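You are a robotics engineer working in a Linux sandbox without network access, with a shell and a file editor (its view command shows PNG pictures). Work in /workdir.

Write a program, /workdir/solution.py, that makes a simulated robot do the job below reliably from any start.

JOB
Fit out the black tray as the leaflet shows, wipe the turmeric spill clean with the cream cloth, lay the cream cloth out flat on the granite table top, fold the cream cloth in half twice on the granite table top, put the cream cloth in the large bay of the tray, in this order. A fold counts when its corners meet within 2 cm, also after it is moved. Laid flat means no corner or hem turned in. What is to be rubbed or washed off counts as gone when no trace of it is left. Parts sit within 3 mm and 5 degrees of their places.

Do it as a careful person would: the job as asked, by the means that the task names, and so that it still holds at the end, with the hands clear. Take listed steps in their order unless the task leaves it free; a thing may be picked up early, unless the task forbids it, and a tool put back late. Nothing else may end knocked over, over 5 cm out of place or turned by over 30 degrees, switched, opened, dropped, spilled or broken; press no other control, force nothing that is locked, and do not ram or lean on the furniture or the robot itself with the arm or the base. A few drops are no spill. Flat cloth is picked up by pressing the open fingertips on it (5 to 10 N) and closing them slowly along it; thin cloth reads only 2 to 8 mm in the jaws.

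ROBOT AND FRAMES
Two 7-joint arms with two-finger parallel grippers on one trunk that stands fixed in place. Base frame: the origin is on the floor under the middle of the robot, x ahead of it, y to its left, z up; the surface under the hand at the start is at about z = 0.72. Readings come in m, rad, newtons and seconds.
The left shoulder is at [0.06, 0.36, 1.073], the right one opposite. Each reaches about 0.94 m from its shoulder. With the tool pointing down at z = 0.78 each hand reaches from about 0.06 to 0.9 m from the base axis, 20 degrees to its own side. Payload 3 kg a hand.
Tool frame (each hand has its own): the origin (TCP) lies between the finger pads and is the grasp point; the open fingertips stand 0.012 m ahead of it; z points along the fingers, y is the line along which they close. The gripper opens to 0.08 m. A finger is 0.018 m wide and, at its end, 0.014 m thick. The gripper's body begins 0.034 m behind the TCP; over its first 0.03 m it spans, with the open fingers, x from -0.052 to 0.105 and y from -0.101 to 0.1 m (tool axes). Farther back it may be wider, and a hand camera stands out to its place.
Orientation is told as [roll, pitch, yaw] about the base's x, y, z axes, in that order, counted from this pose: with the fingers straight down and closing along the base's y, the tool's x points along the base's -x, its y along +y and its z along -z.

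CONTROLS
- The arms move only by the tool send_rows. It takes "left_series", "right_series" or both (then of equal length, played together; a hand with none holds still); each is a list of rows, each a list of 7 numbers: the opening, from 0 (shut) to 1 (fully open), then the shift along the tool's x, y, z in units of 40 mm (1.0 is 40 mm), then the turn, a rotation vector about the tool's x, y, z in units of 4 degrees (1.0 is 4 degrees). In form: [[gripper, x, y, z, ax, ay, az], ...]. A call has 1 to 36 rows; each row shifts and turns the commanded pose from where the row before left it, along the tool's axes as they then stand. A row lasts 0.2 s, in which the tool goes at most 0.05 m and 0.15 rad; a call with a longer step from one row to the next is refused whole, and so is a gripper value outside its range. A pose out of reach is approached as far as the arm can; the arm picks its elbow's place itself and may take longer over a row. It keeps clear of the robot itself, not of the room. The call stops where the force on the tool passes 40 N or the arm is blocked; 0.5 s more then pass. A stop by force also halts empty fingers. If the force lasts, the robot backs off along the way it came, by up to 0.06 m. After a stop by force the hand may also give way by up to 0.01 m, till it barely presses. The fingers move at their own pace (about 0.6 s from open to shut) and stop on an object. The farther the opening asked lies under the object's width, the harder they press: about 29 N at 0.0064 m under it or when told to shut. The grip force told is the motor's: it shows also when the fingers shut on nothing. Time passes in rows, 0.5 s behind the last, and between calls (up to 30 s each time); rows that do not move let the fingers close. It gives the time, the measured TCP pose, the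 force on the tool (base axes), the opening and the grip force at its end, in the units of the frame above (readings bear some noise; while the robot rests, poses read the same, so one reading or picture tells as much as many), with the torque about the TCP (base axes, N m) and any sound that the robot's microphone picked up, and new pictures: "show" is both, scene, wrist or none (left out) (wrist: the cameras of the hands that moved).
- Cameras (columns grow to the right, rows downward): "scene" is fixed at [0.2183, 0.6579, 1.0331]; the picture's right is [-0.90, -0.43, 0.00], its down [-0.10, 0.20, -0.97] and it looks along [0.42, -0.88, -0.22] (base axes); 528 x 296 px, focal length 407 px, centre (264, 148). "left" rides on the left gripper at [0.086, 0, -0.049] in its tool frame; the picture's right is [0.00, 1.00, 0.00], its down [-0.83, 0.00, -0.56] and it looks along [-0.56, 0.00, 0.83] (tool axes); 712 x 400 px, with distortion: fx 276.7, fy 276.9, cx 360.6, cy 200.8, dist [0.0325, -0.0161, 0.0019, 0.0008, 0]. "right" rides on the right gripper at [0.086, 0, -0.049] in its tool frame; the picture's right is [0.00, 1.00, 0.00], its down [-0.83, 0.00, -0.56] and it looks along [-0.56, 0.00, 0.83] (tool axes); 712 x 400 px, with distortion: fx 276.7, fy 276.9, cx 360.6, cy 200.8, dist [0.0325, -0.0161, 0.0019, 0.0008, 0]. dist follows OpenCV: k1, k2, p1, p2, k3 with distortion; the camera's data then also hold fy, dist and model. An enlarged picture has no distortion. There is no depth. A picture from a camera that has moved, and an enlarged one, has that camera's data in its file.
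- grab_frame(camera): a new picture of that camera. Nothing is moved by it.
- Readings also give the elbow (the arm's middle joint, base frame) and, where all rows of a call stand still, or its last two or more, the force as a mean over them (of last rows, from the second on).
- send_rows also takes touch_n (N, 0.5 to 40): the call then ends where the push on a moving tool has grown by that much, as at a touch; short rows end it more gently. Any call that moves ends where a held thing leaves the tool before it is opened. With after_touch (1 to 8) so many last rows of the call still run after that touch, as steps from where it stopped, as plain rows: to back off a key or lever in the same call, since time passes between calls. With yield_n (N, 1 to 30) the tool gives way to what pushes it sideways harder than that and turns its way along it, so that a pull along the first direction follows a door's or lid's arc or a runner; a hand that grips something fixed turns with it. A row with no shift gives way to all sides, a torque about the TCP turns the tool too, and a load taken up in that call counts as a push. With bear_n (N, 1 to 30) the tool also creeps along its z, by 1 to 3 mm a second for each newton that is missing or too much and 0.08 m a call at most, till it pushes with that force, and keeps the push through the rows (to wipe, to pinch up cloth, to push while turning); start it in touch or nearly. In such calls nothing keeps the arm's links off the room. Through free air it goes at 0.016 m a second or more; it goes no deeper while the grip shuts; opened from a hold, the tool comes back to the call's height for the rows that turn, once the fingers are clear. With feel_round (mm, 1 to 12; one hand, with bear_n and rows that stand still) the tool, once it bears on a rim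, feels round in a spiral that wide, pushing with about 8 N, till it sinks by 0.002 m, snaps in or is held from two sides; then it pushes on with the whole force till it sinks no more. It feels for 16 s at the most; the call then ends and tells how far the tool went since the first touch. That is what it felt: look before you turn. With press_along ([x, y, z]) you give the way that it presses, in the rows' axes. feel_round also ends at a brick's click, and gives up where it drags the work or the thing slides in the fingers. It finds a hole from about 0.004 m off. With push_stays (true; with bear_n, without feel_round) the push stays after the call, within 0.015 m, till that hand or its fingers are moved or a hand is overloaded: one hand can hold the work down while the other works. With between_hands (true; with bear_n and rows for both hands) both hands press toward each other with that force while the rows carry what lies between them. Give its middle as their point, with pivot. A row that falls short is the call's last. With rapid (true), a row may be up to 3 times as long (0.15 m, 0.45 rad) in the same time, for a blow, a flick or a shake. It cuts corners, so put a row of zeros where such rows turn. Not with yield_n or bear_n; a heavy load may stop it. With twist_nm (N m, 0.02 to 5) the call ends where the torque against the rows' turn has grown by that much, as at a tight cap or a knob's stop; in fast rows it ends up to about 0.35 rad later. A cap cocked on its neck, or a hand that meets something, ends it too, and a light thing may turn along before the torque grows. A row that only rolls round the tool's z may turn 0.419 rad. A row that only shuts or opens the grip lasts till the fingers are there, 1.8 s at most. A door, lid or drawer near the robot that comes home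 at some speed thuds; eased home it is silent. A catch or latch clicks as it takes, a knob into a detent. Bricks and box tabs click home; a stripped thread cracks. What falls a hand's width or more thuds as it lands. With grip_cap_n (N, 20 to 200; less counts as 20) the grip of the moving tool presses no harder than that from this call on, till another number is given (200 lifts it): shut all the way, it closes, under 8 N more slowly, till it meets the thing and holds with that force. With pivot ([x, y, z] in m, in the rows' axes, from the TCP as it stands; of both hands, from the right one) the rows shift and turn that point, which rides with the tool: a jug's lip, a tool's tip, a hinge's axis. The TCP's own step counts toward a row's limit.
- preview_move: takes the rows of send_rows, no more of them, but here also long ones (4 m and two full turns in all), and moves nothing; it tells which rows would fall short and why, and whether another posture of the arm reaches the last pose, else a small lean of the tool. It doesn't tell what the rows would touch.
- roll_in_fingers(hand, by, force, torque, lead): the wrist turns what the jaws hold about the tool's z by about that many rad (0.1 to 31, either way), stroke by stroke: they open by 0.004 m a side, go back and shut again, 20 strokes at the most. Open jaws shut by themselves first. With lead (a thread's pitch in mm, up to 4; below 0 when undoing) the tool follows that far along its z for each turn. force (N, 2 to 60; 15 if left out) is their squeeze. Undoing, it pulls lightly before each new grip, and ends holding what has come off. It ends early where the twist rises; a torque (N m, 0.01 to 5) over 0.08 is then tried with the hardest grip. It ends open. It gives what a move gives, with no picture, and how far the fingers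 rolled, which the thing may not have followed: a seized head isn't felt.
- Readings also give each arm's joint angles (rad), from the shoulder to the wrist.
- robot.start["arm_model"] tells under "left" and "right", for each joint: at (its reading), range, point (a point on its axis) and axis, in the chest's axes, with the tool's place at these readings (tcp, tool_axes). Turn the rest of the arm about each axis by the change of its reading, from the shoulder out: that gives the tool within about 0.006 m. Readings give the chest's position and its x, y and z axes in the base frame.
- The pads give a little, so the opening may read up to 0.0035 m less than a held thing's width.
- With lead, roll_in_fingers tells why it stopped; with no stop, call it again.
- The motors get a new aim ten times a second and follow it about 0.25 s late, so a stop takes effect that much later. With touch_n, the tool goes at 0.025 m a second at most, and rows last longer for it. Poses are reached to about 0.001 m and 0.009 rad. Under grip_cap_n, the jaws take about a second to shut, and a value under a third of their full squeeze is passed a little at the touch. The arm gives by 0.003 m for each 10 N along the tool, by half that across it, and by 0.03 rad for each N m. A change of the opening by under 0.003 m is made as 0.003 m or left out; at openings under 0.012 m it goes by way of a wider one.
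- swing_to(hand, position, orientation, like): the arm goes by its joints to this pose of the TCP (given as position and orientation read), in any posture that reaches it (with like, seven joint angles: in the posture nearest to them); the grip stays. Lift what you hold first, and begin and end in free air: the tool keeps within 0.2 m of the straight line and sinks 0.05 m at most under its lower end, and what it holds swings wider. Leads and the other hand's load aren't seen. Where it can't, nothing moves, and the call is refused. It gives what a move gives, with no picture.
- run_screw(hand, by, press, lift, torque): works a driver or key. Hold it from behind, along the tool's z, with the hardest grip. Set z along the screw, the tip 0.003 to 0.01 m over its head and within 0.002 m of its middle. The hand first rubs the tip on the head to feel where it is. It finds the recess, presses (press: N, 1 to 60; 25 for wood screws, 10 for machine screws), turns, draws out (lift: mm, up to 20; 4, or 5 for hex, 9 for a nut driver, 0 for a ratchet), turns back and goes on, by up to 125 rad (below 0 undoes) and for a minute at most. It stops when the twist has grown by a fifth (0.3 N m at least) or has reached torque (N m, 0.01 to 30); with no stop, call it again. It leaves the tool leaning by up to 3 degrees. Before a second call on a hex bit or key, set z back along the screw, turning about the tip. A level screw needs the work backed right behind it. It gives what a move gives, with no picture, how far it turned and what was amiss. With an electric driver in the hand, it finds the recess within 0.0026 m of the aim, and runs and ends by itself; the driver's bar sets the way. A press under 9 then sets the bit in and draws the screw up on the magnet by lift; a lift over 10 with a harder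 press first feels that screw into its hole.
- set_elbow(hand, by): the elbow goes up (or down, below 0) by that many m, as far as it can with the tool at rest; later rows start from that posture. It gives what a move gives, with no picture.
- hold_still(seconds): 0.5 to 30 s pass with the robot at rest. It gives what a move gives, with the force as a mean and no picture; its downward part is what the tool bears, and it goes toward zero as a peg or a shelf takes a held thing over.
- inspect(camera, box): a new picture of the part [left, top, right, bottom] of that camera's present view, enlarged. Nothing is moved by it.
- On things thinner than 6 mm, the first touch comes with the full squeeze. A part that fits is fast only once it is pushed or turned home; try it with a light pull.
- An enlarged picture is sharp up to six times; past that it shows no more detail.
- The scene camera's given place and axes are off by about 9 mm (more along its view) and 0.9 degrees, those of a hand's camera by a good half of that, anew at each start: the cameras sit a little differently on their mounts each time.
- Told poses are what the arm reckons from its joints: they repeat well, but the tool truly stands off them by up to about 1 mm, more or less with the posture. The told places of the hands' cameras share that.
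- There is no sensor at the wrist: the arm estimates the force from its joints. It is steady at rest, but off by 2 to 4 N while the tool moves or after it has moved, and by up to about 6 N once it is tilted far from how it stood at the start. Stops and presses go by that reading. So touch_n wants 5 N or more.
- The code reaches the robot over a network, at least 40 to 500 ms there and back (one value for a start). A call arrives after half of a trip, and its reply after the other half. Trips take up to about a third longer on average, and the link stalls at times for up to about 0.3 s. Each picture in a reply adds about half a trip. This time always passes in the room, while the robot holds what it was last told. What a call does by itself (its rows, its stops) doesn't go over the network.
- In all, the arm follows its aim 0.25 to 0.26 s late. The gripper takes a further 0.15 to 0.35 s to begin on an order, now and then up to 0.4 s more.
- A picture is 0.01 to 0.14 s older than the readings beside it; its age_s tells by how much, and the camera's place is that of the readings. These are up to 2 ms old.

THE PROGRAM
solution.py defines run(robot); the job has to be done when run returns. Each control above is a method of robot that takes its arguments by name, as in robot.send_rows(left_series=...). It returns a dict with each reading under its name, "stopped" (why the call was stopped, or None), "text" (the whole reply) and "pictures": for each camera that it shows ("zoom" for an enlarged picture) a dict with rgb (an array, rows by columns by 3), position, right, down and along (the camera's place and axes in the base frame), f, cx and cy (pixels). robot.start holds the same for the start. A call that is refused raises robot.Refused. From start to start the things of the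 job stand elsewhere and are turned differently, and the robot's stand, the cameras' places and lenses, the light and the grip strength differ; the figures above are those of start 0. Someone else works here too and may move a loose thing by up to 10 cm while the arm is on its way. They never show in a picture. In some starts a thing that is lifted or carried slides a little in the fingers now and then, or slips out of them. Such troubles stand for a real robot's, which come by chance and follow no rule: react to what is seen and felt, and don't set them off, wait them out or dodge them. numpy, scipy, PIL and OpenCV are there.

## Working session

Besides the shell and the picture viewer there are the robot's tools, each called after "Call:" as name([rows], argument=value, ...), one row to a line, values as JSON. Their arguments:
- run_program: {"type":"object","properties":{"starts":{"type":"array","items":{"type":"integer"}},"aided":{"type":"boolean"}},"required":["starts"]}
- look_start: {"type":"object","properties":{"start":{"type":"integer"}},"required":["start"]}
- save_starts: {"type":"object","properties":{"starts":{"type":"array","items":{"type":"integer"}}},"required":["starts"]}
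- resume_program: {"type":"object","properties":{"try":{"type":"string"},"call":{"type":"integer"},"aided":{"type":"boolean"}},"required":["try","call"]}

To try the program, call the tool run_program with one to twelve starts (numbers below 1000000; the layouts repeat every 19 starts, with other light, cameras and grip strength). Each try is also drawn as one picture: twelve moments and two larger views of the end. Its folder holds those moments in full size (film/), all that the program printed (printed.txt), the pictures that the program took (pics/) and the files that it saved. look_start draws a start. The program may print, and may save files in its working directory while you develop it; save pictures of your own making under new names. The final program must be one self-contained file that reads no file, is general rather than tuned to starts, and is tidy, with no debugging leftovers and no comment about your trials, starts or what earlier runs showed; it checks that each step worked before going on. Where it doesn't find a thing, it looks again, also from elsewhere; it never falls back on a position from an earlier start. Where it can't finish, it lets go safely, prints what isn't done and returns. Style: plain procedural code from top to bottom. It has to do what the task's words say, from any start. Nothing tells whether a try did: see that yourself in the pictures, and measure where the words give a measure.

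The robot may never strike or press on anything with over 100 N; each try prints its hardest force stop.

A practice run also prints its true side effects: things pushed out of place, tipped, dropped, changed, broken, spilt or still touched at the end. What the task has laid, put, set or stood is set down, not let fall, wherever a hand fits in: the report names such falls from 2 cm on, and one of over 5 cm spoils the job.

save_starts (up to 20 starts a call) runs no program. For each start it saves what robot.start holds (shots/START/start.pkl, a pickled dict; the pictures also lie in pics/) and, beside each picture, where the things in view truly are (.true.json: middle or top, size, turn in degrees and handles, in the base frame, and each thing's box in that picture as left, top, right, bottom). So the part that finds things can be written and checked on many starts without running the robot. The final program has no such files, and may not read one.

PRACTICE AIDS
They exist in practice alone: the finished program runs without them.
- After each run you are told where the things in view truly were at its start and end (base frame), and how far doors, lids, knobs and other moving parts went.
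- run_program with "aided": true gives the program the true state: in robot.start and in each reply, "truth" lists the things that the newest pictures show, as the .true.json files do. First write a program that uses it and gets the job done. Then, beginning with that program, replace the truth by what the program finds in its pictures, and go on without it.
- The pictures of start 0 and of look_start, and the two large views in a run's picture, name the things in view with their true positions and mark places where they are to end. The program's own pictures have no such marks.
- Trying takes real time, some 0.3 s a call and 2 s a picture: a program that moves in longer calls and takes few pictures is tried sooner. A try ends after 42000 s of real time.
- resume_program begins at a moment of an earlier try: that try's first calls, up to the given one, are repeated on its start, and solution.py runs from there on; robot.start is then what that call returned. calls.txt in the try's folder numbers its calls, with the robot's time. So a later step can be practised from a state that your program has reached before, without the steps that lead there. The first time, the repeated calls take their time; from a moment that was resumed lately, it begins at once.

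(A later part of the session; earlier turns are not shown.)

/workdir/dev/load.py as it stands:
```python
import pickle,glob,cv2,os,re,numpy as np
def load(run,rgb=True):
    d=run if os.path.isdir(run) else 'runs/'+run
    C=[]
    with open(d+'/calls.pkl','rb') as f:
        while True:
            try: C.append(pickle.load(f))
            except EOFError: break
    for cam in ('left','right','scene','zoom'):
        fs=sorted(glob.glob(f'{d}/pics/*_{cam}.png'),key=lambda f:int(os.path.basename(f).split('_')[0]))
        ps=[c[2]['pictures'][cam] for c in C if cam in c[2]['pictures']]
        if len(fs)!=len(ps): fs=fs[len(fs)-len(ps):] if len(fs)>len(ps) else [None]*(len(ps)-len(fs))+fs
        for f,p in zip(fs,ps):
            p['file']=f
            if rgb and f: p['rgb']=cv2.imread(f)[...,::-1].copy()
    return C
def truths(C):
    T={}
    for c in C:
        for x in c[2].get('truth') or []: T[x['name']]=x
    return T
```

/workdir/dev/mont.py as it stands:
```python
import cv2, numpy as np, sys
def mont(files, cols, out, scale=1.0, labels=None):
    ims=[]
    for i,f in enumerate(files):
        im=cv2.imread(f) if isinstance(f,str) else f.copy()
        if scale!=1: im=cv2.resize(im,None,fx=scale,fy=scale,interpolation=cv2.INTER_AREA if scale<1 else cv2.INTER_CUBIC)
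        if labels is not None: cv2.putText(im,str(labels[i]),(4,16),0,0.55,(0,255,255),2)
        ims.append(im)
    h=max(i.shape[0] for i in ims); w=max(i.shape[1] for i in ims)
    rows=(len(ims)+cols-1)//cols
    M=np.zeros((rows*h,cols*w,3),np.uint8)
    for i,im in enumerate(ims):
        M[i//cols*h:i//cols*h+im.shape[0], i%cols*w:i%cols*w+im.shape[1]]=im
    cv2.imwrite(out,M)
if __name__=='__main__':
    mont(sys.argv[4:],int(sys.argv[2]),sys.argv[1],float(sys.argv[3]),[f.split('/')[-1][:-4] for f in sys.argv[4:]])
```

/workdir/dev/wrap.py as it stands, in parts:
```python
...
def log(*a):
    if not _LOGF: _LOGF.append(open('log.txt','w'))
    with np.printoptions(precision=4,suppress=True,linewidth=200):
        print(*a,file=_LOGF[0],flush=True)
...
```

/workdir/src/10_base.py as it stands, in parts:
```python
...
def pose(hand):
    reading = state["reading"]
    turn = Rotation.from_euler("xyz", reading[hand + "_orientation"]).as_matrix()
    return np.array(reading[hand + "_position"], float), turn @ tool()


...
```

Call:
run_program(starts=[418,420,421,422,423,425,430,434,435], aided=true)

```text
start 418: the program ran to its end; ended at 362 s after 218 calls; force stops 0; side effects: none; picture: runs/086_start418/film.png
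truly, at the start (base frame, m): yellow rack middle [0.742, -0.272, 0.734], turned -100.0 degrees; white soap tub middle [0.706, -0.069, 0.742], turned -57.0 degrees; green scourer middle [0.601, -0.287, 0.73], turned 88.0 degrees; cream cloth middle [0.582, 0.195, 0.725], its own corners [[0.594, 0.227, 0.725], [0.382, 0.143, 0.724], [0.515, 0.233, 0.722], [0.785, 0.244, 0.721]], 57% lying open; turmeric spill middle [0.59, -0.15, 0.72], turned -90.0 degrees; granite table top top [0.65, -0.15, 0.72], turned -90.0 degrees; large bay of the tray top [0.602, -0.485, 0.724], turned -90.0 degrees; black tray middle [0.645, -0.485, 0.733], turned -90.0 degrees
truly, at the end (base frame, m): yellow rack middle [0.763, -0.449, 0.738], turned -90.0 degrees; white soap tub middle [0.676, -0.461, 0.75], turned -91.0 degrees; green scourer middle [0.764, -0.448, 0.762], turned 90.0 degrees; cream cloth middle [0.582, 0.195, 0.725], its own corners [[0.594, 0.227, 0.725], [0.382, 0.143, 0.724], [0.515, 0.233, 0.722], [0.785, 0.244, 0.721]], 57% lying open; turmeric spill middle [0.59, -0.15, 0.72], turned -90.0 degrees; granite table top top [0.65, -0.15, 0.72], turned -90.0 degrees; large bay of the tray top [0.605, -0.485, 0.724], turned -90.0 degrees; black tray middle [0.647, -0.485, 0.733], turned -90.0 degrees
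tub the tub would not sit in its place

start 420: the program ran to its end; ended at 196 s after 110 calls; force stops 0; side effects: none; picture: runs/086_start420/film.png
truly, at the start (base frame, m): yellow rack middle [0.761, 0.063, 0.734], turned 108.0 degrees; white soap tub middle [0.686, 0.175, 0.742], turned -104.0 degrees; green scourer middle [0.632, -0.002, 0.73], turned -79.0 degrees; cream cloth middle [0.642, 0.349, 0.725], its own corners [[0.645, 0.381, 0.724], [0.47, 0.236, 0.724], [0.566, 0.363, 0.722], [0.818, 0.461, 0.721]], 57% lying open; turmeric spill middle [0.59, 0.05, 0.72], turned -90.0 degrees; granite table top top [0.65, 0.05, 0.72], turned -90.0 degrees; large bay of the tray top [0.602, -0.285, 0.724], turned -90.0 degrees; black tray middle [0.645, -0.285, 0.733], turned -90.0 degrees
truly, at the end (base frame, m): white soap tub middle [0.491, -0.05, 0.742], turned -48.0 degrees; green scourer middle [0.632, -0.002, 0.73], turned -79.0 degrees; cream cloth middle [0.642, 0.349, 0.725], its own corners [[0.645, 0.381, 0.724], [0.47, 0.236, 0.724], [0.566, 0.363, 0.722], [0.818, 0.461, 0.721]], 57% lying open; turmeric spill middle [0.59, 0.05, 0.72], turned -90.0 degrees; granite table top top [0.65, 0.05, 0.72], turned -90.0 degrees; large bay of the tray top [0.603, -0.286, 0.724], turned -90.0 degrees; black tray middle [0.646, -0.286, 0.733], turned -90.0 degrees
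EXC ValueError: zero-size array to reduction operation maximum which has no identity

start 421: the program ran to its end; ended at 125 s after 61 calls; force stops 0; side effects: wd tray is still touched; picture: runs/086_start421/film.png
truly, at the start (base frame, m): yellow rack middle [0.659, -0.189, 0.734], turned -89.0 degrees; white soap tub middle [0.586, -0.081, 0.742], turned 144.0 degrees; green scourer middle [0.732, -0.041, 0.73], turned -5.0 degrees; cream cloth middle [0.632, 0.263, 0.725], its own corners [[0.646, 0.295, 0.725], [0.431, 0.216, 0.724], [0.567, 0.303, 0.722], [0.837, 0.307, 0.721]], 57% lying open; turmeric spill middle [0.64, -0.05, 0.72], turned -90.0 degrees; granite table top top [0.7, -0.05, 0.72], turned -90.0 degrees; large bay of the tray top [0.652, -0.385, 0.724], turned -90.0 degrees; black tray middle [0.695, -0.385, 0.733], turned -90.0 degrees
truly, at the end (base frame, m): yellow rack middle [0.38, -0.439, 0.974], turned -180.0 degrees; white soap tub middle [0.586, -0.081, 0.742], turned 144.0 degrees; green scourer middle [0.732, -0.041, 0.73], turned -5.0 degrees; cream cloth middle [0.632, 0.263, 0.725], its own corners [[0.646, 0.295, 0.725], [0.431, 0.216, 0.724], [0.567, 0.303, 0.722], [0.837, 0.307, 0.721]], 57% lying open; turmeric spill middle [0.64, -0.05, 0.72], turned -90.0 degrees; granite table top top [0.7, -0.05, 0.72], turned -90.0 degrees; black tray middle [0.345, -0.324, 0.962], turned 180.0 degrees
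rack the rack was not found standing upright

start 422: the program ran to its end; ended at 293 s after 179 calls; force stops 0; side effects: none; picture: runs/086_start422/film.png
truly, at the start (base frame, m): yellow rack middle [0.673, -0.198, 0.734], turned -48.0 degrees; white soap tub middle [0.771, -0.067, 0.742], turned 74.0 degrees; green scourer middle [0.572, -0.03, 0.73], turned 109.0 degrees; cream cloth middle [0.604, 0.242, 0.725], its own corners [[0.595, 0.276, 0.725], [0.472, 0.083, 0.724], [0.528, 0.234, 0.722], [0.74, 0.4, 0.721]], 56% lying open; turmeric spill middle [0.59, -0.1, 0.72], turned -90.0 degrees; granite table top top [0.65, -0.1, 0.72], turned -90.0 degrees; large bay of the tray top [0.602, -0.435, 0.724], turned -90.0 degrees; black tray middle [0.645, -0.435, 0.733], turned -90.0 degrees
truly, at the end (base frame, m): yellow rack middle [0.792, -0.393, 0.738], turned -91.0 degrees; white soap tub middle [0.788, -0.494, 0.746], turned 146.0 degrees; green scourer middle [0.716, -0.392, 0.734], turned 93.0 degrees; cream cloth middle [0.604, 0.242, 0.725], its own corners [[0.595, 0.276, 0.725], [0.472, 0.083, 0.724], [0.528, 0.234, 0.722], [0.74, 0.4, 0.721]], 56% lying open; turmeric spill middle [0.59, -0.1, 0.72], turned -90.0 degrees; granite table top top [0.65, -0.1, 0.72], turned -90.0 degrees; large bay of the tray top [0.632, -0.426, 0.724], turned -91.0 degrees; black tray middle [0.675, -0.427, 0.733], turned -91.0 degrees; leaflet middle [0.966, -0.058, 0.853], turned -92.0 degrees
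scourer the scourer would not sit in its place

start 423: the program ran to its end; ended at 262 s after 145 calls; force stops 0; side effects: none; picture: runs/086_start423/film.png
truly, at the start (base frame, m): yellow rack middle [0.586, -0.119, 0.734], turned 1.0 degrees; white soap tub middle [0.559, 0.0, 0.742], turned -94.0 degrees; green scourer middle [0.778, -0.011, 0.73], turned -40.0 degrees; cream cloth middle [0.642, 0.249, 0.725], its own corners [[0.645, 0.281, 0.724], [0.47, 0.136, 0.724], [0.566, 0.263, 0.722], [0.818, 0.361, 0.721]], 57% lying open; turmeric spill middle [0.59, -0.05, 0.72], turned -90.0 degrees; granite table top top [0.65, -0.05, 0.72], turned -90.0 degrees; large bay of the tray top [0.602, -0.385, 0.724], turned -90.0 degrees; black tray middle [0.645, -0.385, 0.733], turned -90.0 degrees; leaflet middle [0.96, -0.007, 0.853], turned -93.0 degrees
truly, at the end (base frame, m): yellow rack middle [0.762, -0.348, 0.738], turned 91.0 degrees; white soap tub middle [0.762, -0.451, 0.746], turned -20.0 degrees; green scourer middle [0.763, -0.348, 0.762], turned 90.0 degrees; cream cloth middle [0.642, 0.249, 0.725], its own corners [[0.645, 0.281, 0.724], [0.47, 0.136, 0.724], [0.566, 0.263, 0.722], [0.818, 0.361, 0.721]], 57% lying open; turmeric spill middle [0.59, -0.05, 0.72], turned -90.0 degrees; granite table top top [0.65, -0.05, 0.72], turned -90.0 degrees; large bay of the tray top [0.604, -0.385, 0.724], turned -90.0 degrees; black tray middle [0.646, -0.385, 0.733], turned -90.0 degrees

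start 425: the program ran to its end; ended at 182 s after 111 calls; force stops 0; side effects: none; picture: runs/086_start425/film.png
truly, at the start (base frame, m): yellow rack middle [0.624, -0.198, 0.734], turned 25.0 degrees; white soap tub middle [0.537, -0.059, 0.742], turned -44.0 degrees; green scourer middle [0.724, -0.085, 0.73], turned -25.0 degrees; cream cloth middle [0.584, 0.253, 0.725], its own corners [[0.577, 0.286, 0.725], [0.443, 0.102, 0.724], [0.507, 0.249, 0.722], [0.728, 0.404, 0.721]], 57% lying open; turmeric spill middle [0.59, -0.05, 0.72], turned -90.0 degrees; granite table top top [0.65, -0.05, 0.72], turned -90.0 degrees; large bay of the tray top [0.602, -0.385, 0.724], turned -90.0 degrees; black tray middle [0.645, -0.385, 0.733], turned -90.0 degrees
truly, at the end (base frame, m): yellow rack middle [0.765, -0.345, 0.738], turned 90.0 degrees; white soap tub middle [0.764, -0.445, 0.746], turned 26.0 degrees; green scourer middle [0.766, -0.345, 0.762], turned -90.0 degrees; cream cloth middle [0.584, 0.253, 0.725], its own corners [[0.577, 0.286, 0.725], [0.443, 0.102, 0.724], [0.507, 0.249, 0.722], [0.728, 0.404, 0.721]], 57% lying open; turmeric spill middle [0.59, -0.05, 0.72], turned -90.0 degrees; granite table top top [0.65, -0.05, 0.72], turned -90.0 degrees; large bay of the tray top [0.606, -0.382, 0.724], turned -90.0 degrees; black tray middle [0.648, -0.382, 0.733], turned -90.0 degrees

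start 430: the program ran to its end; ended at 132 s after 61 calls; force stops 0; side effects: wd tray is still touched; picture: runs/086_start430/film.png
truly, at the start (base frame, m): yellow rack middle [0.523, 0.012, 0.734], turned 83.0 degrees; white soap tub middle [0.745, 0.041, 0.742], turned -77.0 degrees; green scourer middle [0.618, -0.127, 0.73], turned 161.0 degrees; cream cloth middle [0.638, 0.311, 0.725], its own corners [[0.637, 0.345, 0.725], [0.47, 0.191, 0.724], [0.562, 0.322, 0.722], [0.81, 0.428, 0.721]], 57% lying open; turmeric spill middle [0.59, -0.05, 0.72], turned -90.0 degrees; granite table top top [0.65, -0.05, 0.72], turned -90.0 degrees; large bay of the tray top [0.602, -0.385, 0.724], turned -90.0 degrees; black tray middle [0.645, -0.385, 0.733], turned -90.0 degrees; leaflet middle [0.892, -0.001, 0.853], turned -91.0 degrees
truly, at the end (base frame, m): yellow rack middle [0.379, -0.439, 0.974], turned 0.0 degrees; white soap tub middle [0.745, 0.041, 0.742], turned -77.0 degrees; green scourer middle [0.618, -0.127, 0.73], turned 161.0 degrees; cream cloth middle [0.638, 0.311, 0.725], its own corners [[0.637, 0.345, 0.725], [0.47, 0.191, 0.724], [0.562, 0.322, 0.722], [0.81, 0.428, 0.721]], 57% lying open; turmeric spill middle [0.59, -0.05, 0.72], turned -90.0 degrees; granite table top top [0.65, -0.05, 0.72], turned -90.0 degrees; large bay of the tray top [0.346, -0.281, 0.951], turned -180.0 degrees; black tray middle [0.344, -0.323, 0.961], turned -180.0 degrees
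rack the rack was not found standing upright

start 434: the program ran to its end; ended at 250 s after 152 calls; force stops 0; side effects: none; picture: runs/086_start434/film.png
truly, at the start (base frame, m): yellow rack middle [0.681, -0.094, 0.734], turned -116.0 degrees; white soap tub middle [0.694, 0.186, 0.742], turned -79.0 degrees; green scourer middle [0.617, 0.11, 0.73], turned 97.0 degrees; cream cloth middle [0.634, 0.366, 0.725], its own corners [[0.636, 0.4, 0.725], [0.462, 0.253, 0.724], [0.559, 0.381, 0.722], [0.812, 0.475, 0.721]], 56% lying open; turmeric spill middle [0.59, 0.05, 0.72], turned -90.0 degrees; granite table top top [0.65, 0.05, 0.72], turned -90.0 degrees; large bay of the tray top [0.602, -0.285, 0.724], turned -90.0 degrees; black tray middle [0.645, -0.285, 0.733], turned -90.0 degrees; leaflet middle [0.94, 0.049, 0.853], turned -90.0 degrees
truly, at the end (base frame, m): yellow rack middle [0.761, -0.246, 0.738], turned -89.0 degrees; white soap tub middle [0.76, -0.346, 0.746], turned 19.0 degrees; green scourer middle [0.761, -0.245, 0.762], turned 91.0 degrees; cream cloth middle [0.634, 0.366, 0.725], its own corners [[0.636, 0.4, 0.725], [0.462, 0.253, 0.724], [0.559, 0.381, 0.722], [0.812, 0.475, 0.721]], 56% lying open; turmeric spill middle [0.59, 0.05, 0.72], turned -90.0 degrees; granite table top top [0.65, 0.05, 0.72], turned -90.0 degrees; large bay of the tray top [0.602, -0.284, 0.724], turned -90.0 degrees; black tray middle [0.644, -0.283, 0.733], turned -90.0 degrees

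start 435: the program ran to its end; ended at 214 s after 128 calls; force stops 0; side effects: none; picture: runs/086_start435/film.png
truly, at the start (base frame, m): yellow rack middle [0.64, -0.149, 0.734], turned -113.0 degrees; white soap tub middle [0.628, 0.026, 0.742], turned -90.0 degrees; green scourer middle [0.712, 0.002, 0.73], turned 104.0 degrees; cream cloth middle [0.606, 0.27, 0.725], its own corners [[0.609, 0.304, 0.725], [0.431, 0.162, 0.724], [0.531, 0.287, 0.722], [0.786, 0.376, 0.721]], 56% lying open; turmeric spill middle [0.59, -0.05, 0.72], turned -90.0 degrees; granite table top top [0.65, -0.05, 0.72], turned -90.0 degrees; large bay of the tray top [0.603, -0.385, 0.724], turned -90.0 degrees; black tray middle [0.645, -0.385, 0.733], turned -90.0 degrees; leaflet middle [0.895, -0.011, 0.853], turned -90.0 degrees
truly, at the end (base frame, m): yellow rack middle [0.757, -0.34, 0.738], turned -90.0 degrees; white soap tub middle [0.758, -0.44, 0.746], turned -43.0 degrees; green scourer middle [0.758, -0.34, 0.762], turned 91.0 degrees; cream cloth middle [0.606, 0.27, 0.725], its own corners [[0.609, 0.304, 0.725], [0.431, 0.162, 0.724], [0.531, 0.287, 0.722], [0.786, 0.376, 0.721]], 56% lying open; turmeric spill middle [0.59, -0.05, 0.72], turned -90.0 degrees; granite table top top [0.65, -0.05, 0.72], turned -90.0 degrees; large bay of the tray top [0.6, -0.378, 0.724], turned -90.0 degrees; black tray middle [0.642, -0.378, 0.733], turned -90.0 degrees
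```

```bash
cd /workdir && cat > dev/dr.py <<'E'
# dr.py RUNS [name]: forced drops: summary, and the picture after each drop
import sys,glob,cv2,os,re; sys.path.insert(0,'dev')
from mont import mont
from load import *
ims=[];L=[]
for d in sorted(sum([glob.glob('runs/'+a+'*') for a in sys.argv[1].split(',')],[])):
    lines=open(d+'/log.txt').read().split('\n'); o=[d[-3:]]; C=None; n=0; k=0
    for l in lines:
        if l.startswith('  #'): k=int(l.split()[0][1:])
        if l.startswith('grasp'): n+=1
        if l.startswith('DROP'):
            name=l.split()[1]; c=re.findall(r'\[(.*?)\]',l)[1].split(); n=0
            o.append('| %s (%s) t%s'%(name[:4],','.join('%d'%(1000*float(v)) for v in c),l.split()[-1]))
            if len(sys.argv)>2 and name in sys.argv[2]:
                C=C or load(d,rgb=False); ims.append(cv2.imread(C[k][2]['pictures']['right']['file'])[::-1,::-1][:300,156:556].copy()); L.append(d[-3:])
        if l.startswith('RESULT'): o.append('g%d '%n+(' ok' if ' ok' in l else l[-24:]))
    print(*o)
if ims: mont(ims,4,'view/a.png',1,L)
E
python3 dev/dr.py 085,086 tub
```

```text
419 | rack (16,57,30) t13 g1  ok | tub (125,-70,35) t70 g0 t found standing upright | scou (55,49,30) t20 g2  ok
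418 | rack (111,168,14) t0 g6  ok | tub (26,24,30) t90 g7 uld not sit in its place | scou (-51,79,29) t17 g1  ok
420 | rack (-142,220,14) t0 g1  ok
421 | rack (-2,38,18) t0 g1 t found standing upright
422 | rack (101,41,18) t0 g1  ok | tub (117,43,54) t0 g2  ok | scou (39,37,14) t0 g7 uld not sit in its place
423 | rack (-61,123,34) t21 g1  ok | tub (-89,-57,26) t0 g1  ok | scou (-108,33,14) t0 g1  ok
425 | rack (-22,70,32) t14 g1  ok | tub (-112,-61,26) t0 g1  ok | scou (114,39,42) t0 g0  ok
430 | rack (-86,38,18) t0 g1 t found standing upright
434 | rack (113,37,18) t0 g2  ok | tub (-86,-63,26) t0 g1  ok | scou (-25,50,14) t0 g1  ok
435 | rack (-2,135,31) t17 g1  ok | tub (-20,67,26) t0 g1  ok | scou (61,301,10) t0 g1  ok
```

View /workdir/view/a.png

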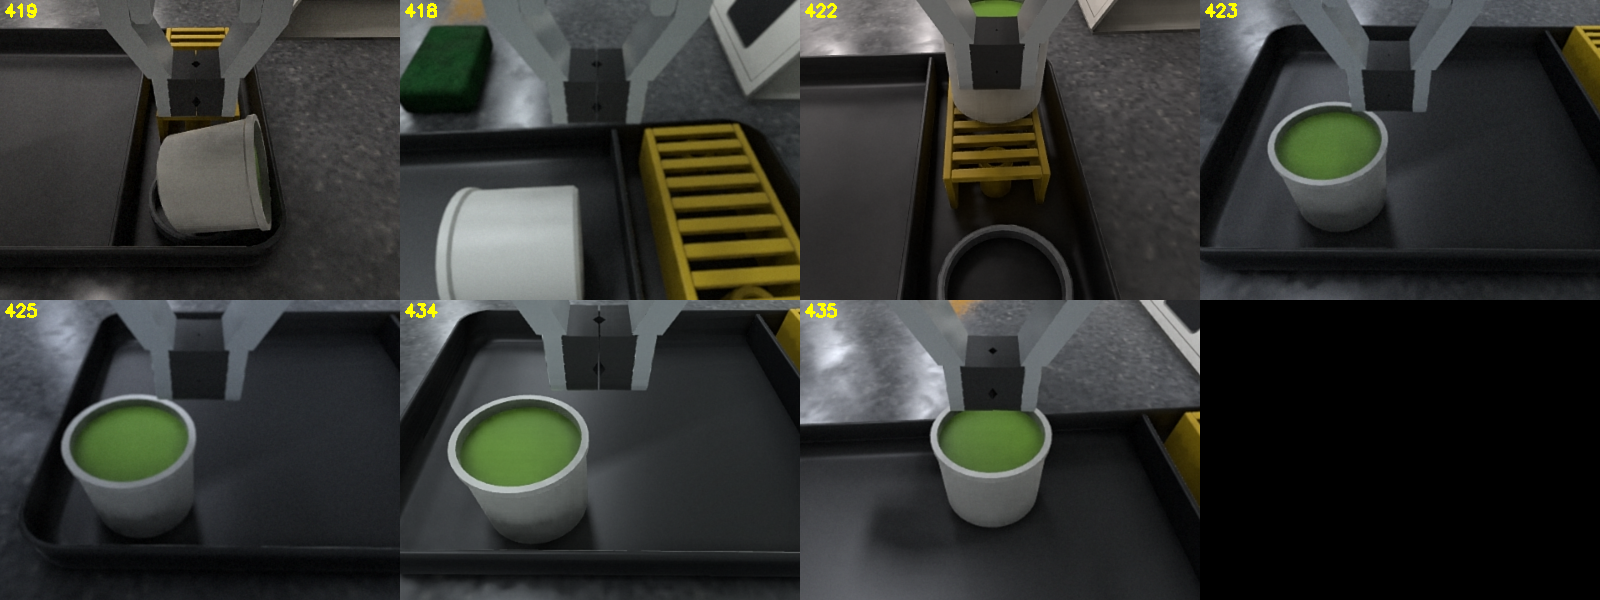

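```bash
cd /workdir && cat > dev/lg.sh <<'E'
#!/bin/bash
# lg.sh RUN from-pattern n : compact log
awk "/$2/{f=1} f" /workdir/runs/$1/log.txt | grep -vE "^  part (${4:-xxx})" | sed -E 's/ \(\[\[.*//; s/the commanded pose.*//; s/send_ //' | head -$3 | cut -c1-170
E
chmod +x dev/lg.sh; dev/lg.sh 086_start421 DROP 48 "tub|scourer"
```

```text
DROP rack [0.0142 0.0369 0.0764] [-0.0024  0.0382  0.018 ] -90.0 0
  #21 grab_frame right
  #22 51.1  R [0.7094, -0.3497, 0.796] [0.002, 0.001, 1.567] F[0.4, 0.4, -0.2] w0.0801 
  #23 52.2  R [0.7104, -0.3494, 0.8263] [0.002, 0.001, 1.567] F[0.1, -0.7, 0.1] w0.0801 
  #24 53.2  R [0.7097, -0.3495, 0.8795] [0.002, 0.0, 1.566] F[0.6, -0.3, 0.2] w0.0801 
  #25 56.5  R [0.4597, -0.2, 1.0409] [0.0, -0.154, 0.003] F[1.7, 1.5, 2.2] w0.0801 
  #26 grab_frame right
  part rack [ 0.693  -0.3492  0.724 ] 90.4 0.64 0.0
  part rack [ 0.6969 -0.351   0.72  ] 90.4 0.63 0.0
grasp rack right True [ 0.6969 -0.351   0.752 ] [0.07  0.    0.018] [ 0.  0. -1.] -4.7
  #27 60.1  R [0.6969, -0.3512, 0.8792] [0.005, 0.0, 1.581] F[0.6, 2.1, 0.4] w0.0801 
  #28 61.3  R [0.6964, -0.3511, 0.8115] [0.004, 0.002, 1.578] F[0.4, 1.7, -0.2] w0.0801 
  #29 grab_frame right
  part rack [ 0.6925 -0.3486  0.724 ] 90.3 0.32 0.0
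  part rack [ 0.6973 -0.3457  0.724 ] 76.1 65.03 0.0
  tilted [ 0.705  -0.3306  0.4438] [ 0.6002 -0.7869 -0.1435] 13.08
  part rack [ 0.6927 -0.3471  0.72  ] 90.1 1.08 0.0
  tilted [ 0.6925 -0.3477  0.7361] [-0.0017 -0.0107  0.9999] 0.24
  part rack [ 0.6976 -0.345   0.72  ] 76.1 64.75 0.0
  tilted [ 0.6986 -0.3331  0.4369] [-0.4356 -0.879  -0.194 ] 12.44
  #30 71.0  R [0.692, -0.3485, 0.7824] [-0.01, -0.009, 1.578] F[0.7, 0.2, 1.1] w0.07 
  #31 72.7 {'touch_n': 10} R [0.6924, -0.3478, 0.7531] [0.003, -0.012, 1.578] F[1.5, 2.7, -0.1] w0.07 
  #32 74.8 {'grip_cap_n': 25} R [0.6925, -0.3478, 0.7532] [0.003, -0.012, 1.578] F[1.8, 2.6, 0.1] w0.0513 
  #33 75.9 hold_ {'seconds': 0.5} 
  #34 77.1  R [0.6925, -0.3483, 0.7955] [0.003, -0.01, 1.578] F[-0.7, 0.0, -0.2] w0.0513 
  #35 79.2  R [0.8103, -0.3489, 0.7956] [-0.002, -0.003, 1.569] F[-0.3, 1.8, 2.0] w0.0513 
  #36 grab_frame right
hold rack [0.0001 0.     0.0311] [ 0.0012 -0.0002  0.0307] [-0.0002  0.0191 -0.0062] 0.00014007409288189566 0.4027777777777778
in place [19. 27.]
  #37 80.7  R [0.8105, -0.3489, 0.7706] [-0.002, -0.018, 1.571] F[1.7, 0.8, -1.7] w0.0513 
  #38 81.9  R [0.8105, -0.349, 0.7705] [-0.002, -0.018, 1.578] F[1.3, 1.3, -0.7] w0.0513 
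  #39 84.2 {'touch_n': 7} R [0.8101, -0.3483, 0.7534] [0.005, -0.014, 1.578] F[2.3, 0.9, 2.3] w0.0513 
standing -0.0013668526453142205
  #40 85.9  R [0.8099, -0.3484, 0.7526] [0.009, -0.019, 1.578] F[0.6, 1.4, -0.1] w0.0528 
  #41 87.1  R [0.8102, -0.3477, 0.7812] [-0.002, -0.023, 1.578] F[0.7, 0.0, -6.2] w0.0539 
  #42 88.0  R [0.8102, -0.3481, 0.8221] [-0.003, -0.023, 1.578] F[0.0, -0.5, -3.9] w0.0579 
  #43 89.0  R [0.8107, -0.3491, 0.8228] [-0.004, 0.003, 1.578] F[0.3, 0.1, -2.2] w0.0579 
  #44 grab_frame right
  #45 90.0  R [0.8108, -0.3493, 0.8396] [-0.002, 0.002, 1.578] F[-1.4, 2.3, -3.1] w0.0579 
  #46 93.1  R [0.8304, -0.3811, 0.8392] [-0.012, 0.005, -0.007] F[-1.3, 1.7, -3.6] w0.0579 
  #47 grab_frame right
rim [ 0.6973 -0.3882  0.72  ] 1.13 [25.  8.] 50
  part rack [ 0.8457 -0.3811  0.724 ] 70.1 50.21 0.42
  part rack [ 0.8146 -0.3347  0.724 ] 157.7 39.14 0.4
  part rack [ 0.9235 -0.2837  0.724 ] 61.3 44.78 0.0
  #48 94.7  R [0.8299, -0.3813, 0.88] [-0.011, 0.005, -0.003] F[-1.3, 1.4, -4.0] w0.0579 
  #49 97.8  R [0.4609, -0.2026, 1.0436] [-0.002, -0.145, 0.004] F[0.8, -0.7, -2.7] w0.0579 
  #50 grab_frame right
```

```bash
cd /workdir && python3 - <<'E'
import glob,re
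o=[]
for f in sorted(glob.glob('runs/07[4-9]*/log.txt')+glob.glob('runs/08*/log.txt')):
    L=open(f).read().split('\n'); name=None
    for i,l in enumerate(L):
        if l.startswith('hold '): name=l.split()[1]; hz=float(re.findall(r'\[(.*?)\]',l)[1].split()[2])
        if l.startswith('standing') and name=='rack':
            c=[x for x in L[i+1:i+8] if x.startswith('  #')][:3]
            if 'bear_n' in c[0]: continue
            z=eval(re.search(r'R (\[.*?\])',c[0])[1])[2]; w=[x.split(' w')[-1].split()[0] for x in c]; F=eval(re.search(r'F(\[.*?\])',c[1])[1])[2]
            o.append((round((z-0.732)*1000,1),round(hz*1000,1),w[0],w[2],F,f[5:17]))
for x in sorted(o): print(*x)
E
```

```text
20.3 29.7 0.0538 0.0566 -3.9 086_start430
20.6 30.7 0.0528 0.0579 -6.2 086_start421
22.7 32.3 0.0554 0.0799 -0.4 083_start445
22.9 31.9 0.0536 0.08 -0.2 074_start382
23.3 31.6 0.0554 0.0799 0.4 085_start419
23.4 33.4 0.055 0.08 -0.9 082_start426
23.5 32.8 0.0554 0.08 -0.9 086_start420
23.5 32.9 0.0558 0.0801 -0.2 076_start404
23.5 33.0 0.0554 0.0801 -0.9 083_start435
23.5 33.1 0.0552 0.0801 0.6 074_start386
23.5 33.3 0.0536 0.08 -1.2 086_start425
23.5 33.5 0.0551 0.0799 -0.7 083_start431
23.5 33.6 0.0553 0.0799 2.4 082_start424
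23.6 32.4 0.0538 0.0799 -1.0 074_start398
23.6 33.0 0.0548 0.08 0.1 083_start436
23.6 33.4 0.0555 0.08 -1.2 083_start437
23.6 33.6 0.0549 0.0801 -1.2 074_start390
23.7 32.8 0.0545 0.0799 0.8 082_start427
23.8 32.6 0.055 0.08 -1.1 086_start423
23.8 32.6 0.0554 0.08 -1.4 076_start399
23.8 32.7 0.0554 0.0801 -0.8 082_start421
23.8 33.1 0.0544 0.08 -0.8 076_start413
23.8 33.3 0.0552 0.08 -0.4 076_start409
23.8 33.3 0.0555 0.08 -1.3 074_start387
23.8 33.7 0.0553 0.0801 -4.1 083_start438
23.9 32.7 0.0554 0.0799 -0.7 074_start397
23.9 33.3 0.0552 0.08 -0.8 082_start420
23.9 33.4 0.0552 0.0801 -0.7 076_start414
23.9 33.5 0.0554 0.0799 -1.1 086_start418
24.0 33.1 0.0554 0.08 -2.1 074_start392
24.0 33.7 0.0554 0.08 0.4 074_start381
24.0 33.8 0.0554 0.0799 -3.0 083_start430
24.0 33.9 0.0552 0.08 0.6 076_start405
24.1 33.1 0.0553 0.08 -0.3 076_start415
24.1 33.2 0.0555 0.08 -0.3 083_start447
24.1 33.3 0.0556 0.08 -1.7 082_start425
24.2 33.2 0.0548 0.0799 -0.2 076_start417
24.2 33.5 0.0552 0.08 -0.2 082_start423
24.2 34.3 0.0553 0.08 -1.6 074_start384
24.3 34.1 0.0554 0.0799 -1.4 082_start418
24.4 32.9 0.0554 0.08 -0.2 076_start412
24.4 32.9 0.0554 0.0801 -0.4 086_start435
24.4 33.9 0.0555 0.0802 -0.4 082_start429
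24.4 34.1 0.0552 0.08 0.7 082_start428
24.5 34.0 0.0554 0.0801 -1.3 086_start422
24.6 33.4 0.0552 0.0799 0.6 074_start383
24.6 33.8 0.0554 0.08 0.4 083_start434
24.6 33.9 0.0554 0.0799 -2.2 074_start9/l
24.8 34.5 0.0552 0.08 0.8 083_start443
24.9 33.0 0.0554 0.0801 1.2 083_start433
25.0 32.8 0.0544 0.0799 0.3 076_start402
25.1 33.8 0.0554 0.08 -0.3 076_start407
25.3 34.5 0.055 0.0801 -1.4 082_start422
25.9 35.9 0.055 0.08 0.3 086_start434
28.2 37.8 0.055 0.08 -0.4 076_start401
28.5 39.1 0.0551 0.0799 -4.6 074_start391
30.4 39.0 0.055 0.0799 0.1 082_start419
```

```bash
cd /workdir && dev/lg.sh 086_start422 "DROP scourer" 44 "tub|rack"; echo; dev/lg.sh 086_start418 "DROP rack" 400 "tub|scourer" | grep -E "^(grasp|DROP|RESULT|hold|stand|seated)|touch_n" | head -24
```

```text
DROP scourer [0.0875 0.0378 0.0616] [0.0396 0.037  0.014 ] 95.0 0
  #107 grab_frame right
  #108 181.8  R [0.7379, -0.3938, 0.7816] [0.002, -0.002, 1.586] F[0.4, 1.4, -0.7] w0.0801 
  #109 183.0  R [0.7383, -0.393, 0.8113] [0.002, -0.002, 1.586] F[-0.2, 0.5, -0.8] w0.0801 
  #110 184.0  R [0.7378, -0.3934, 0.8795] [0.002, -0.002, 1.586] F[1.1, 0.6, -0.8] w0.0801 
  #111 187.4  R [0.4597, -0.199, 1.0397] [0.0, -0.149, 0.002] F[0.6, 0.9, 0.3] w0.0801 
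  #112 grab_frame right
  part scourer [ 0.6665 -0.3791  0.752 ] 94.7 1.19 0.0
  tilted [ 0.691  -0.3938  0.7365] [-0.0481  0.0084  0.9988] 0.39
  part scourer [ 0.6973 -0.3975  0.72  ] 94.6 0.54 0.0
grasp scourer right True [ 0.6973 -0.3975  0.738 ] [ 0.068  0.    -0.004] [ 0. -0. -1.] -4.63
  #113 190.9  R [0.6974, -0.3988, 0.8817] [0.0, 0.0, 1.648] F[0.8, 0.3, -0.4] w0.0801 
  #114 192.3  R [0.6972, -0.3978, 0.7975] [0.0, 0.002, 1.653] F[0.2, 1.4, -0.9] w0.0801 
  #115 grab_frame right
  part scourer [ 0.6921 -0.404   0.752 ] 97.0 9.51 0.0
  tilted [ 0.6912 -0.3935  0.7346] [0.0018 0.0066 1.    ] 0.86
  part scourer [ 0.6904 -0.3903  0.72  ] 95.2 1.05 0.0
  tilted [ 0.6912 -0.3935  0.7346] [0.0018 0.0065 1.    ] 0.86
  #116 194.5  R [0.6908, -0.3899, 0.7659] [-0.002, 0.002, 1.662] F[0.6, 0.6, -0.1] w0.068 
  #117 195.7 {'touch_n': 10} R [0.6911, -0.3896, 0.7644] [-0.005, 0.002, 1.662] F[0.6, 0.1, 1.1] w0.068 stopped in row 3 (right hand): the force on the tool changed by as
  #118 197.3  R [0.6902, -0.3902, 0.7642] [-0.005, 0.002, 1.662] F[0.5, -0.6, 0.1] w0.0801 
  #119 198.4  R [0.6908, -0.3899, 0.7936] [-0.005, 0.002, 1.662] F[1.4, 0.1, -1.6] w0.0801 
  #120 199.7  R [0.6913, -0.3897, 0.8805] [-0.005, 0.002, 1.662] F[1.9, 0.2, -0.4] w0.0801 
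  #121 203.1  R [0.4613, -0.2003, 1.0408] [0.005, -0.146, -0.007] F[0.5, 0.8, -1.6] w0.0801 
  #122 grab_frame right
  part scourer [ 0.667  -0.3789  0.752 ] 94.6 1.28 0.0
  tilted [ 0.6894 -0.3925  0.7383] [-0.0796 -0.0245  0.9965] 0.45
  part scourer [ 0.6975 -0.3971  0.72  ] 94.6 0.57 0.0
grasp scourer right True [ 0.6975 -0.3971  0.738 ] [ 0.068  0.    -0.004] [ 0. -0. -1.] -4.63
  #123 206.6  R [0.6978, -0.3971, 0.8812] [0.001, 0.002, 1.658] F[1.0, 0.9, -0.9] w0.0801 
  #124 207.9  R [0.6974, -0.3977, 0.7974] [0.004, 0.001, 1.646] F[0.5, 0.4, 0.7] w0.0801 
  #125 grab_frame right
  part scourer [ 0.6911 -0.404   0.752 ] 100.4 9.84 0.0
  tilted [ 0.6909 -0.3931  0.7342] [-0.0097  0.0023  1.    ] 0.94
  part scourer [ 0.6903 -0.3899  0.72  ] 95.1 1.02 0.0
  tilted [ 0.6909 -0.3931  0.7342] [-0.0097  0.0023  1.    ] 0.94
  #126 210.1  R [0.6904, -0.3896, 0.7664] [0.0, 0.002, 1.66] F[-1.0, 1.0, -0.6] w0.068 
  #127 211.6 {'touch_n': 10} R [0.6909, -0.3895, 0.7563] [-0.005, 0.002, 1.662] F[-0.4, 0.5, 1.0] w0.068 stopped in row 4 (right hand): the force on the tool changed by a
  #128 213.2  R [0.6907, -0.3896, 0.7563] [-0.005, 0.002, 1.66] F[-0.9, 0.3, 0.4] w0.0796 
  #129 214.4  R [0.6901, -0.3896, 0.7859] [-0.005, 0.002, 1.662] F[0.5, 1.4, -1.0] w0.0799 
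  #130 215.6  R [0.6908, -0.3891, 0.8803] [-0.005, 0.002, 1.662] F[0.7, 0.5, 0.0] w0.0799 
  #131 219.0  R [0.4603, -0.2004, 1.0407] [0.0, -0.15, 0.002] F[0.5, 0.5, -0.9] w0.0799 
  #132 grab_frame right
  part scourer [ 0.6712 -0.3791  0.752 ] 94.2 1.12 0.0

DROP rack [0.0855 0.125  0.0761] [0.1111 0.1681 0.014 ] -81.0 0
grasp rack right False [ 0.7593 -0.3205  0.746 ] [ 0.07   -0.25    0.0008] [-0.0252  0.2461 -0.9689] -4.61
  #33 69.0 {'touch_n': 10} R [0.7603, -0.3164, 0.7668] [0.0, -0.253, 1.705] F[0.3, -0.1, -0.6] w0.0716 stopped in row 3 (right hand): the force on the tool changed by as 
grasp rack right False [ 0.7599 -0.3206  0.746 ] [ 0.07   -0.25    0.0003] [-0.026   0.246  -0.9689] -4.61
  #45 88.4 {'touch_n': 10} R [0.7613, -0.3161, 0.7648] [0.002, -0.248, 1.709] F[-1.5, 0.0, 0.6] w0.0716 stopped in row 4 (right hand): the force on the tool changed by as
grasp rack right False [ 0.7592 -0.321   0.746 ] [ 0.07   -0.25    0.0004] [-0.0225  0.2464 -0.9689] -4.62
  #57 107.6 {'touch_n': 10} R [0.7602, -0.3165, 0.7593] [0.001, -0.248, 1.717] F[0.3, 0.4, 0.1] w0.0716 stopped in row 5 (right hand): the force on the tool changed by as
grasp rack right False [ 0.7601 -0.3201  0.746 ] [ 0.07   -0.5     0.0006] [-0.0617  0.4754 -0.8776] -4.58
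  #69 127.5 {'touch_n': 10} R [0.7589, -0.3145, 0.7551] [-0.004, -0.496, 1.709] F[-0.4, 1.2, -0.6] w0.07 stopped in row 5 (right hand): the force on the tool changed by a
grasp rack right False [ 0.7609 -0.3202  0.7455] [0.06  0.    0.001] [ 0.2928  0.04   -0.9553] -4.58
  #81 146.8 {'touch_n': 10} R [0.7605, -0.3164, 0.7693] [-0.3, -0.003, 1.714] F[0.0, -0.9, 0.4] w0.0601 stopped in row 3 (right hand): the force on the tool changed by as
grasp rack right True [ 0.7457 -0.3224  0.752 ] [0.07   0.     0.0031] [-0.  0. -1.] -4.6
  #91 164.2 {'touch_n': 10} R [0.746, -0.3185, 0.7522] [0.0, 0.003, 1.716] F[0.4, 0.3, -0.2] w0.07 
hold rack [ 0.0003 -0.      0.0323] [ 0.0002 -0.0016  0.0335] [-0.0095  0.0071 -0.0023] 0.0003409862581826098 0.0
  #99 176.7 {'touch_n': 7} R [0.7609, -0.4487, 0.7569] [0.014, -0.003, 1.567] F[-2.1, 2.0, 2.6] w0.0512 
standing -0.00058310756375346
seated rack [-0.0004  0.0005  0.    ] 0.007689993397613942
RESULT rack ok 185.9
grasp tub right True [ 0.7084 -0.0685  0.761 ] [0.07  0.    0.029] [ 0.  0. -1.] 1.31
  #113 195.0 {'touch_n': 10} R [0.7072, -0.0693, 0.761] [0.005, 0.0, 1.309] F[-0.5, -0.6, 0.5] w0.0703 
DROP tub [0.0572 0.0573 0.0852] [0.0266 0.0242 0.03  ] -91.0 90
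grasp tub right False [ 0.669  -0.4698  0.7388] [ 0.06   -0.5     0.0039] [-0.1483 -0.1832 -0.9718] 1.0
grasp tub right False [ 0.6675 -0.4682  0.7405] [ 0.06   -0.25    0.0043] [-0.2584 -0.3893 -0.8841] 0.93
grasp tub right False [ 0.6666 -0.4669  0.7418] [ 0.07  -0.25   0.004] [-0.2586 -0.3869 -0.8851] 0.93
```

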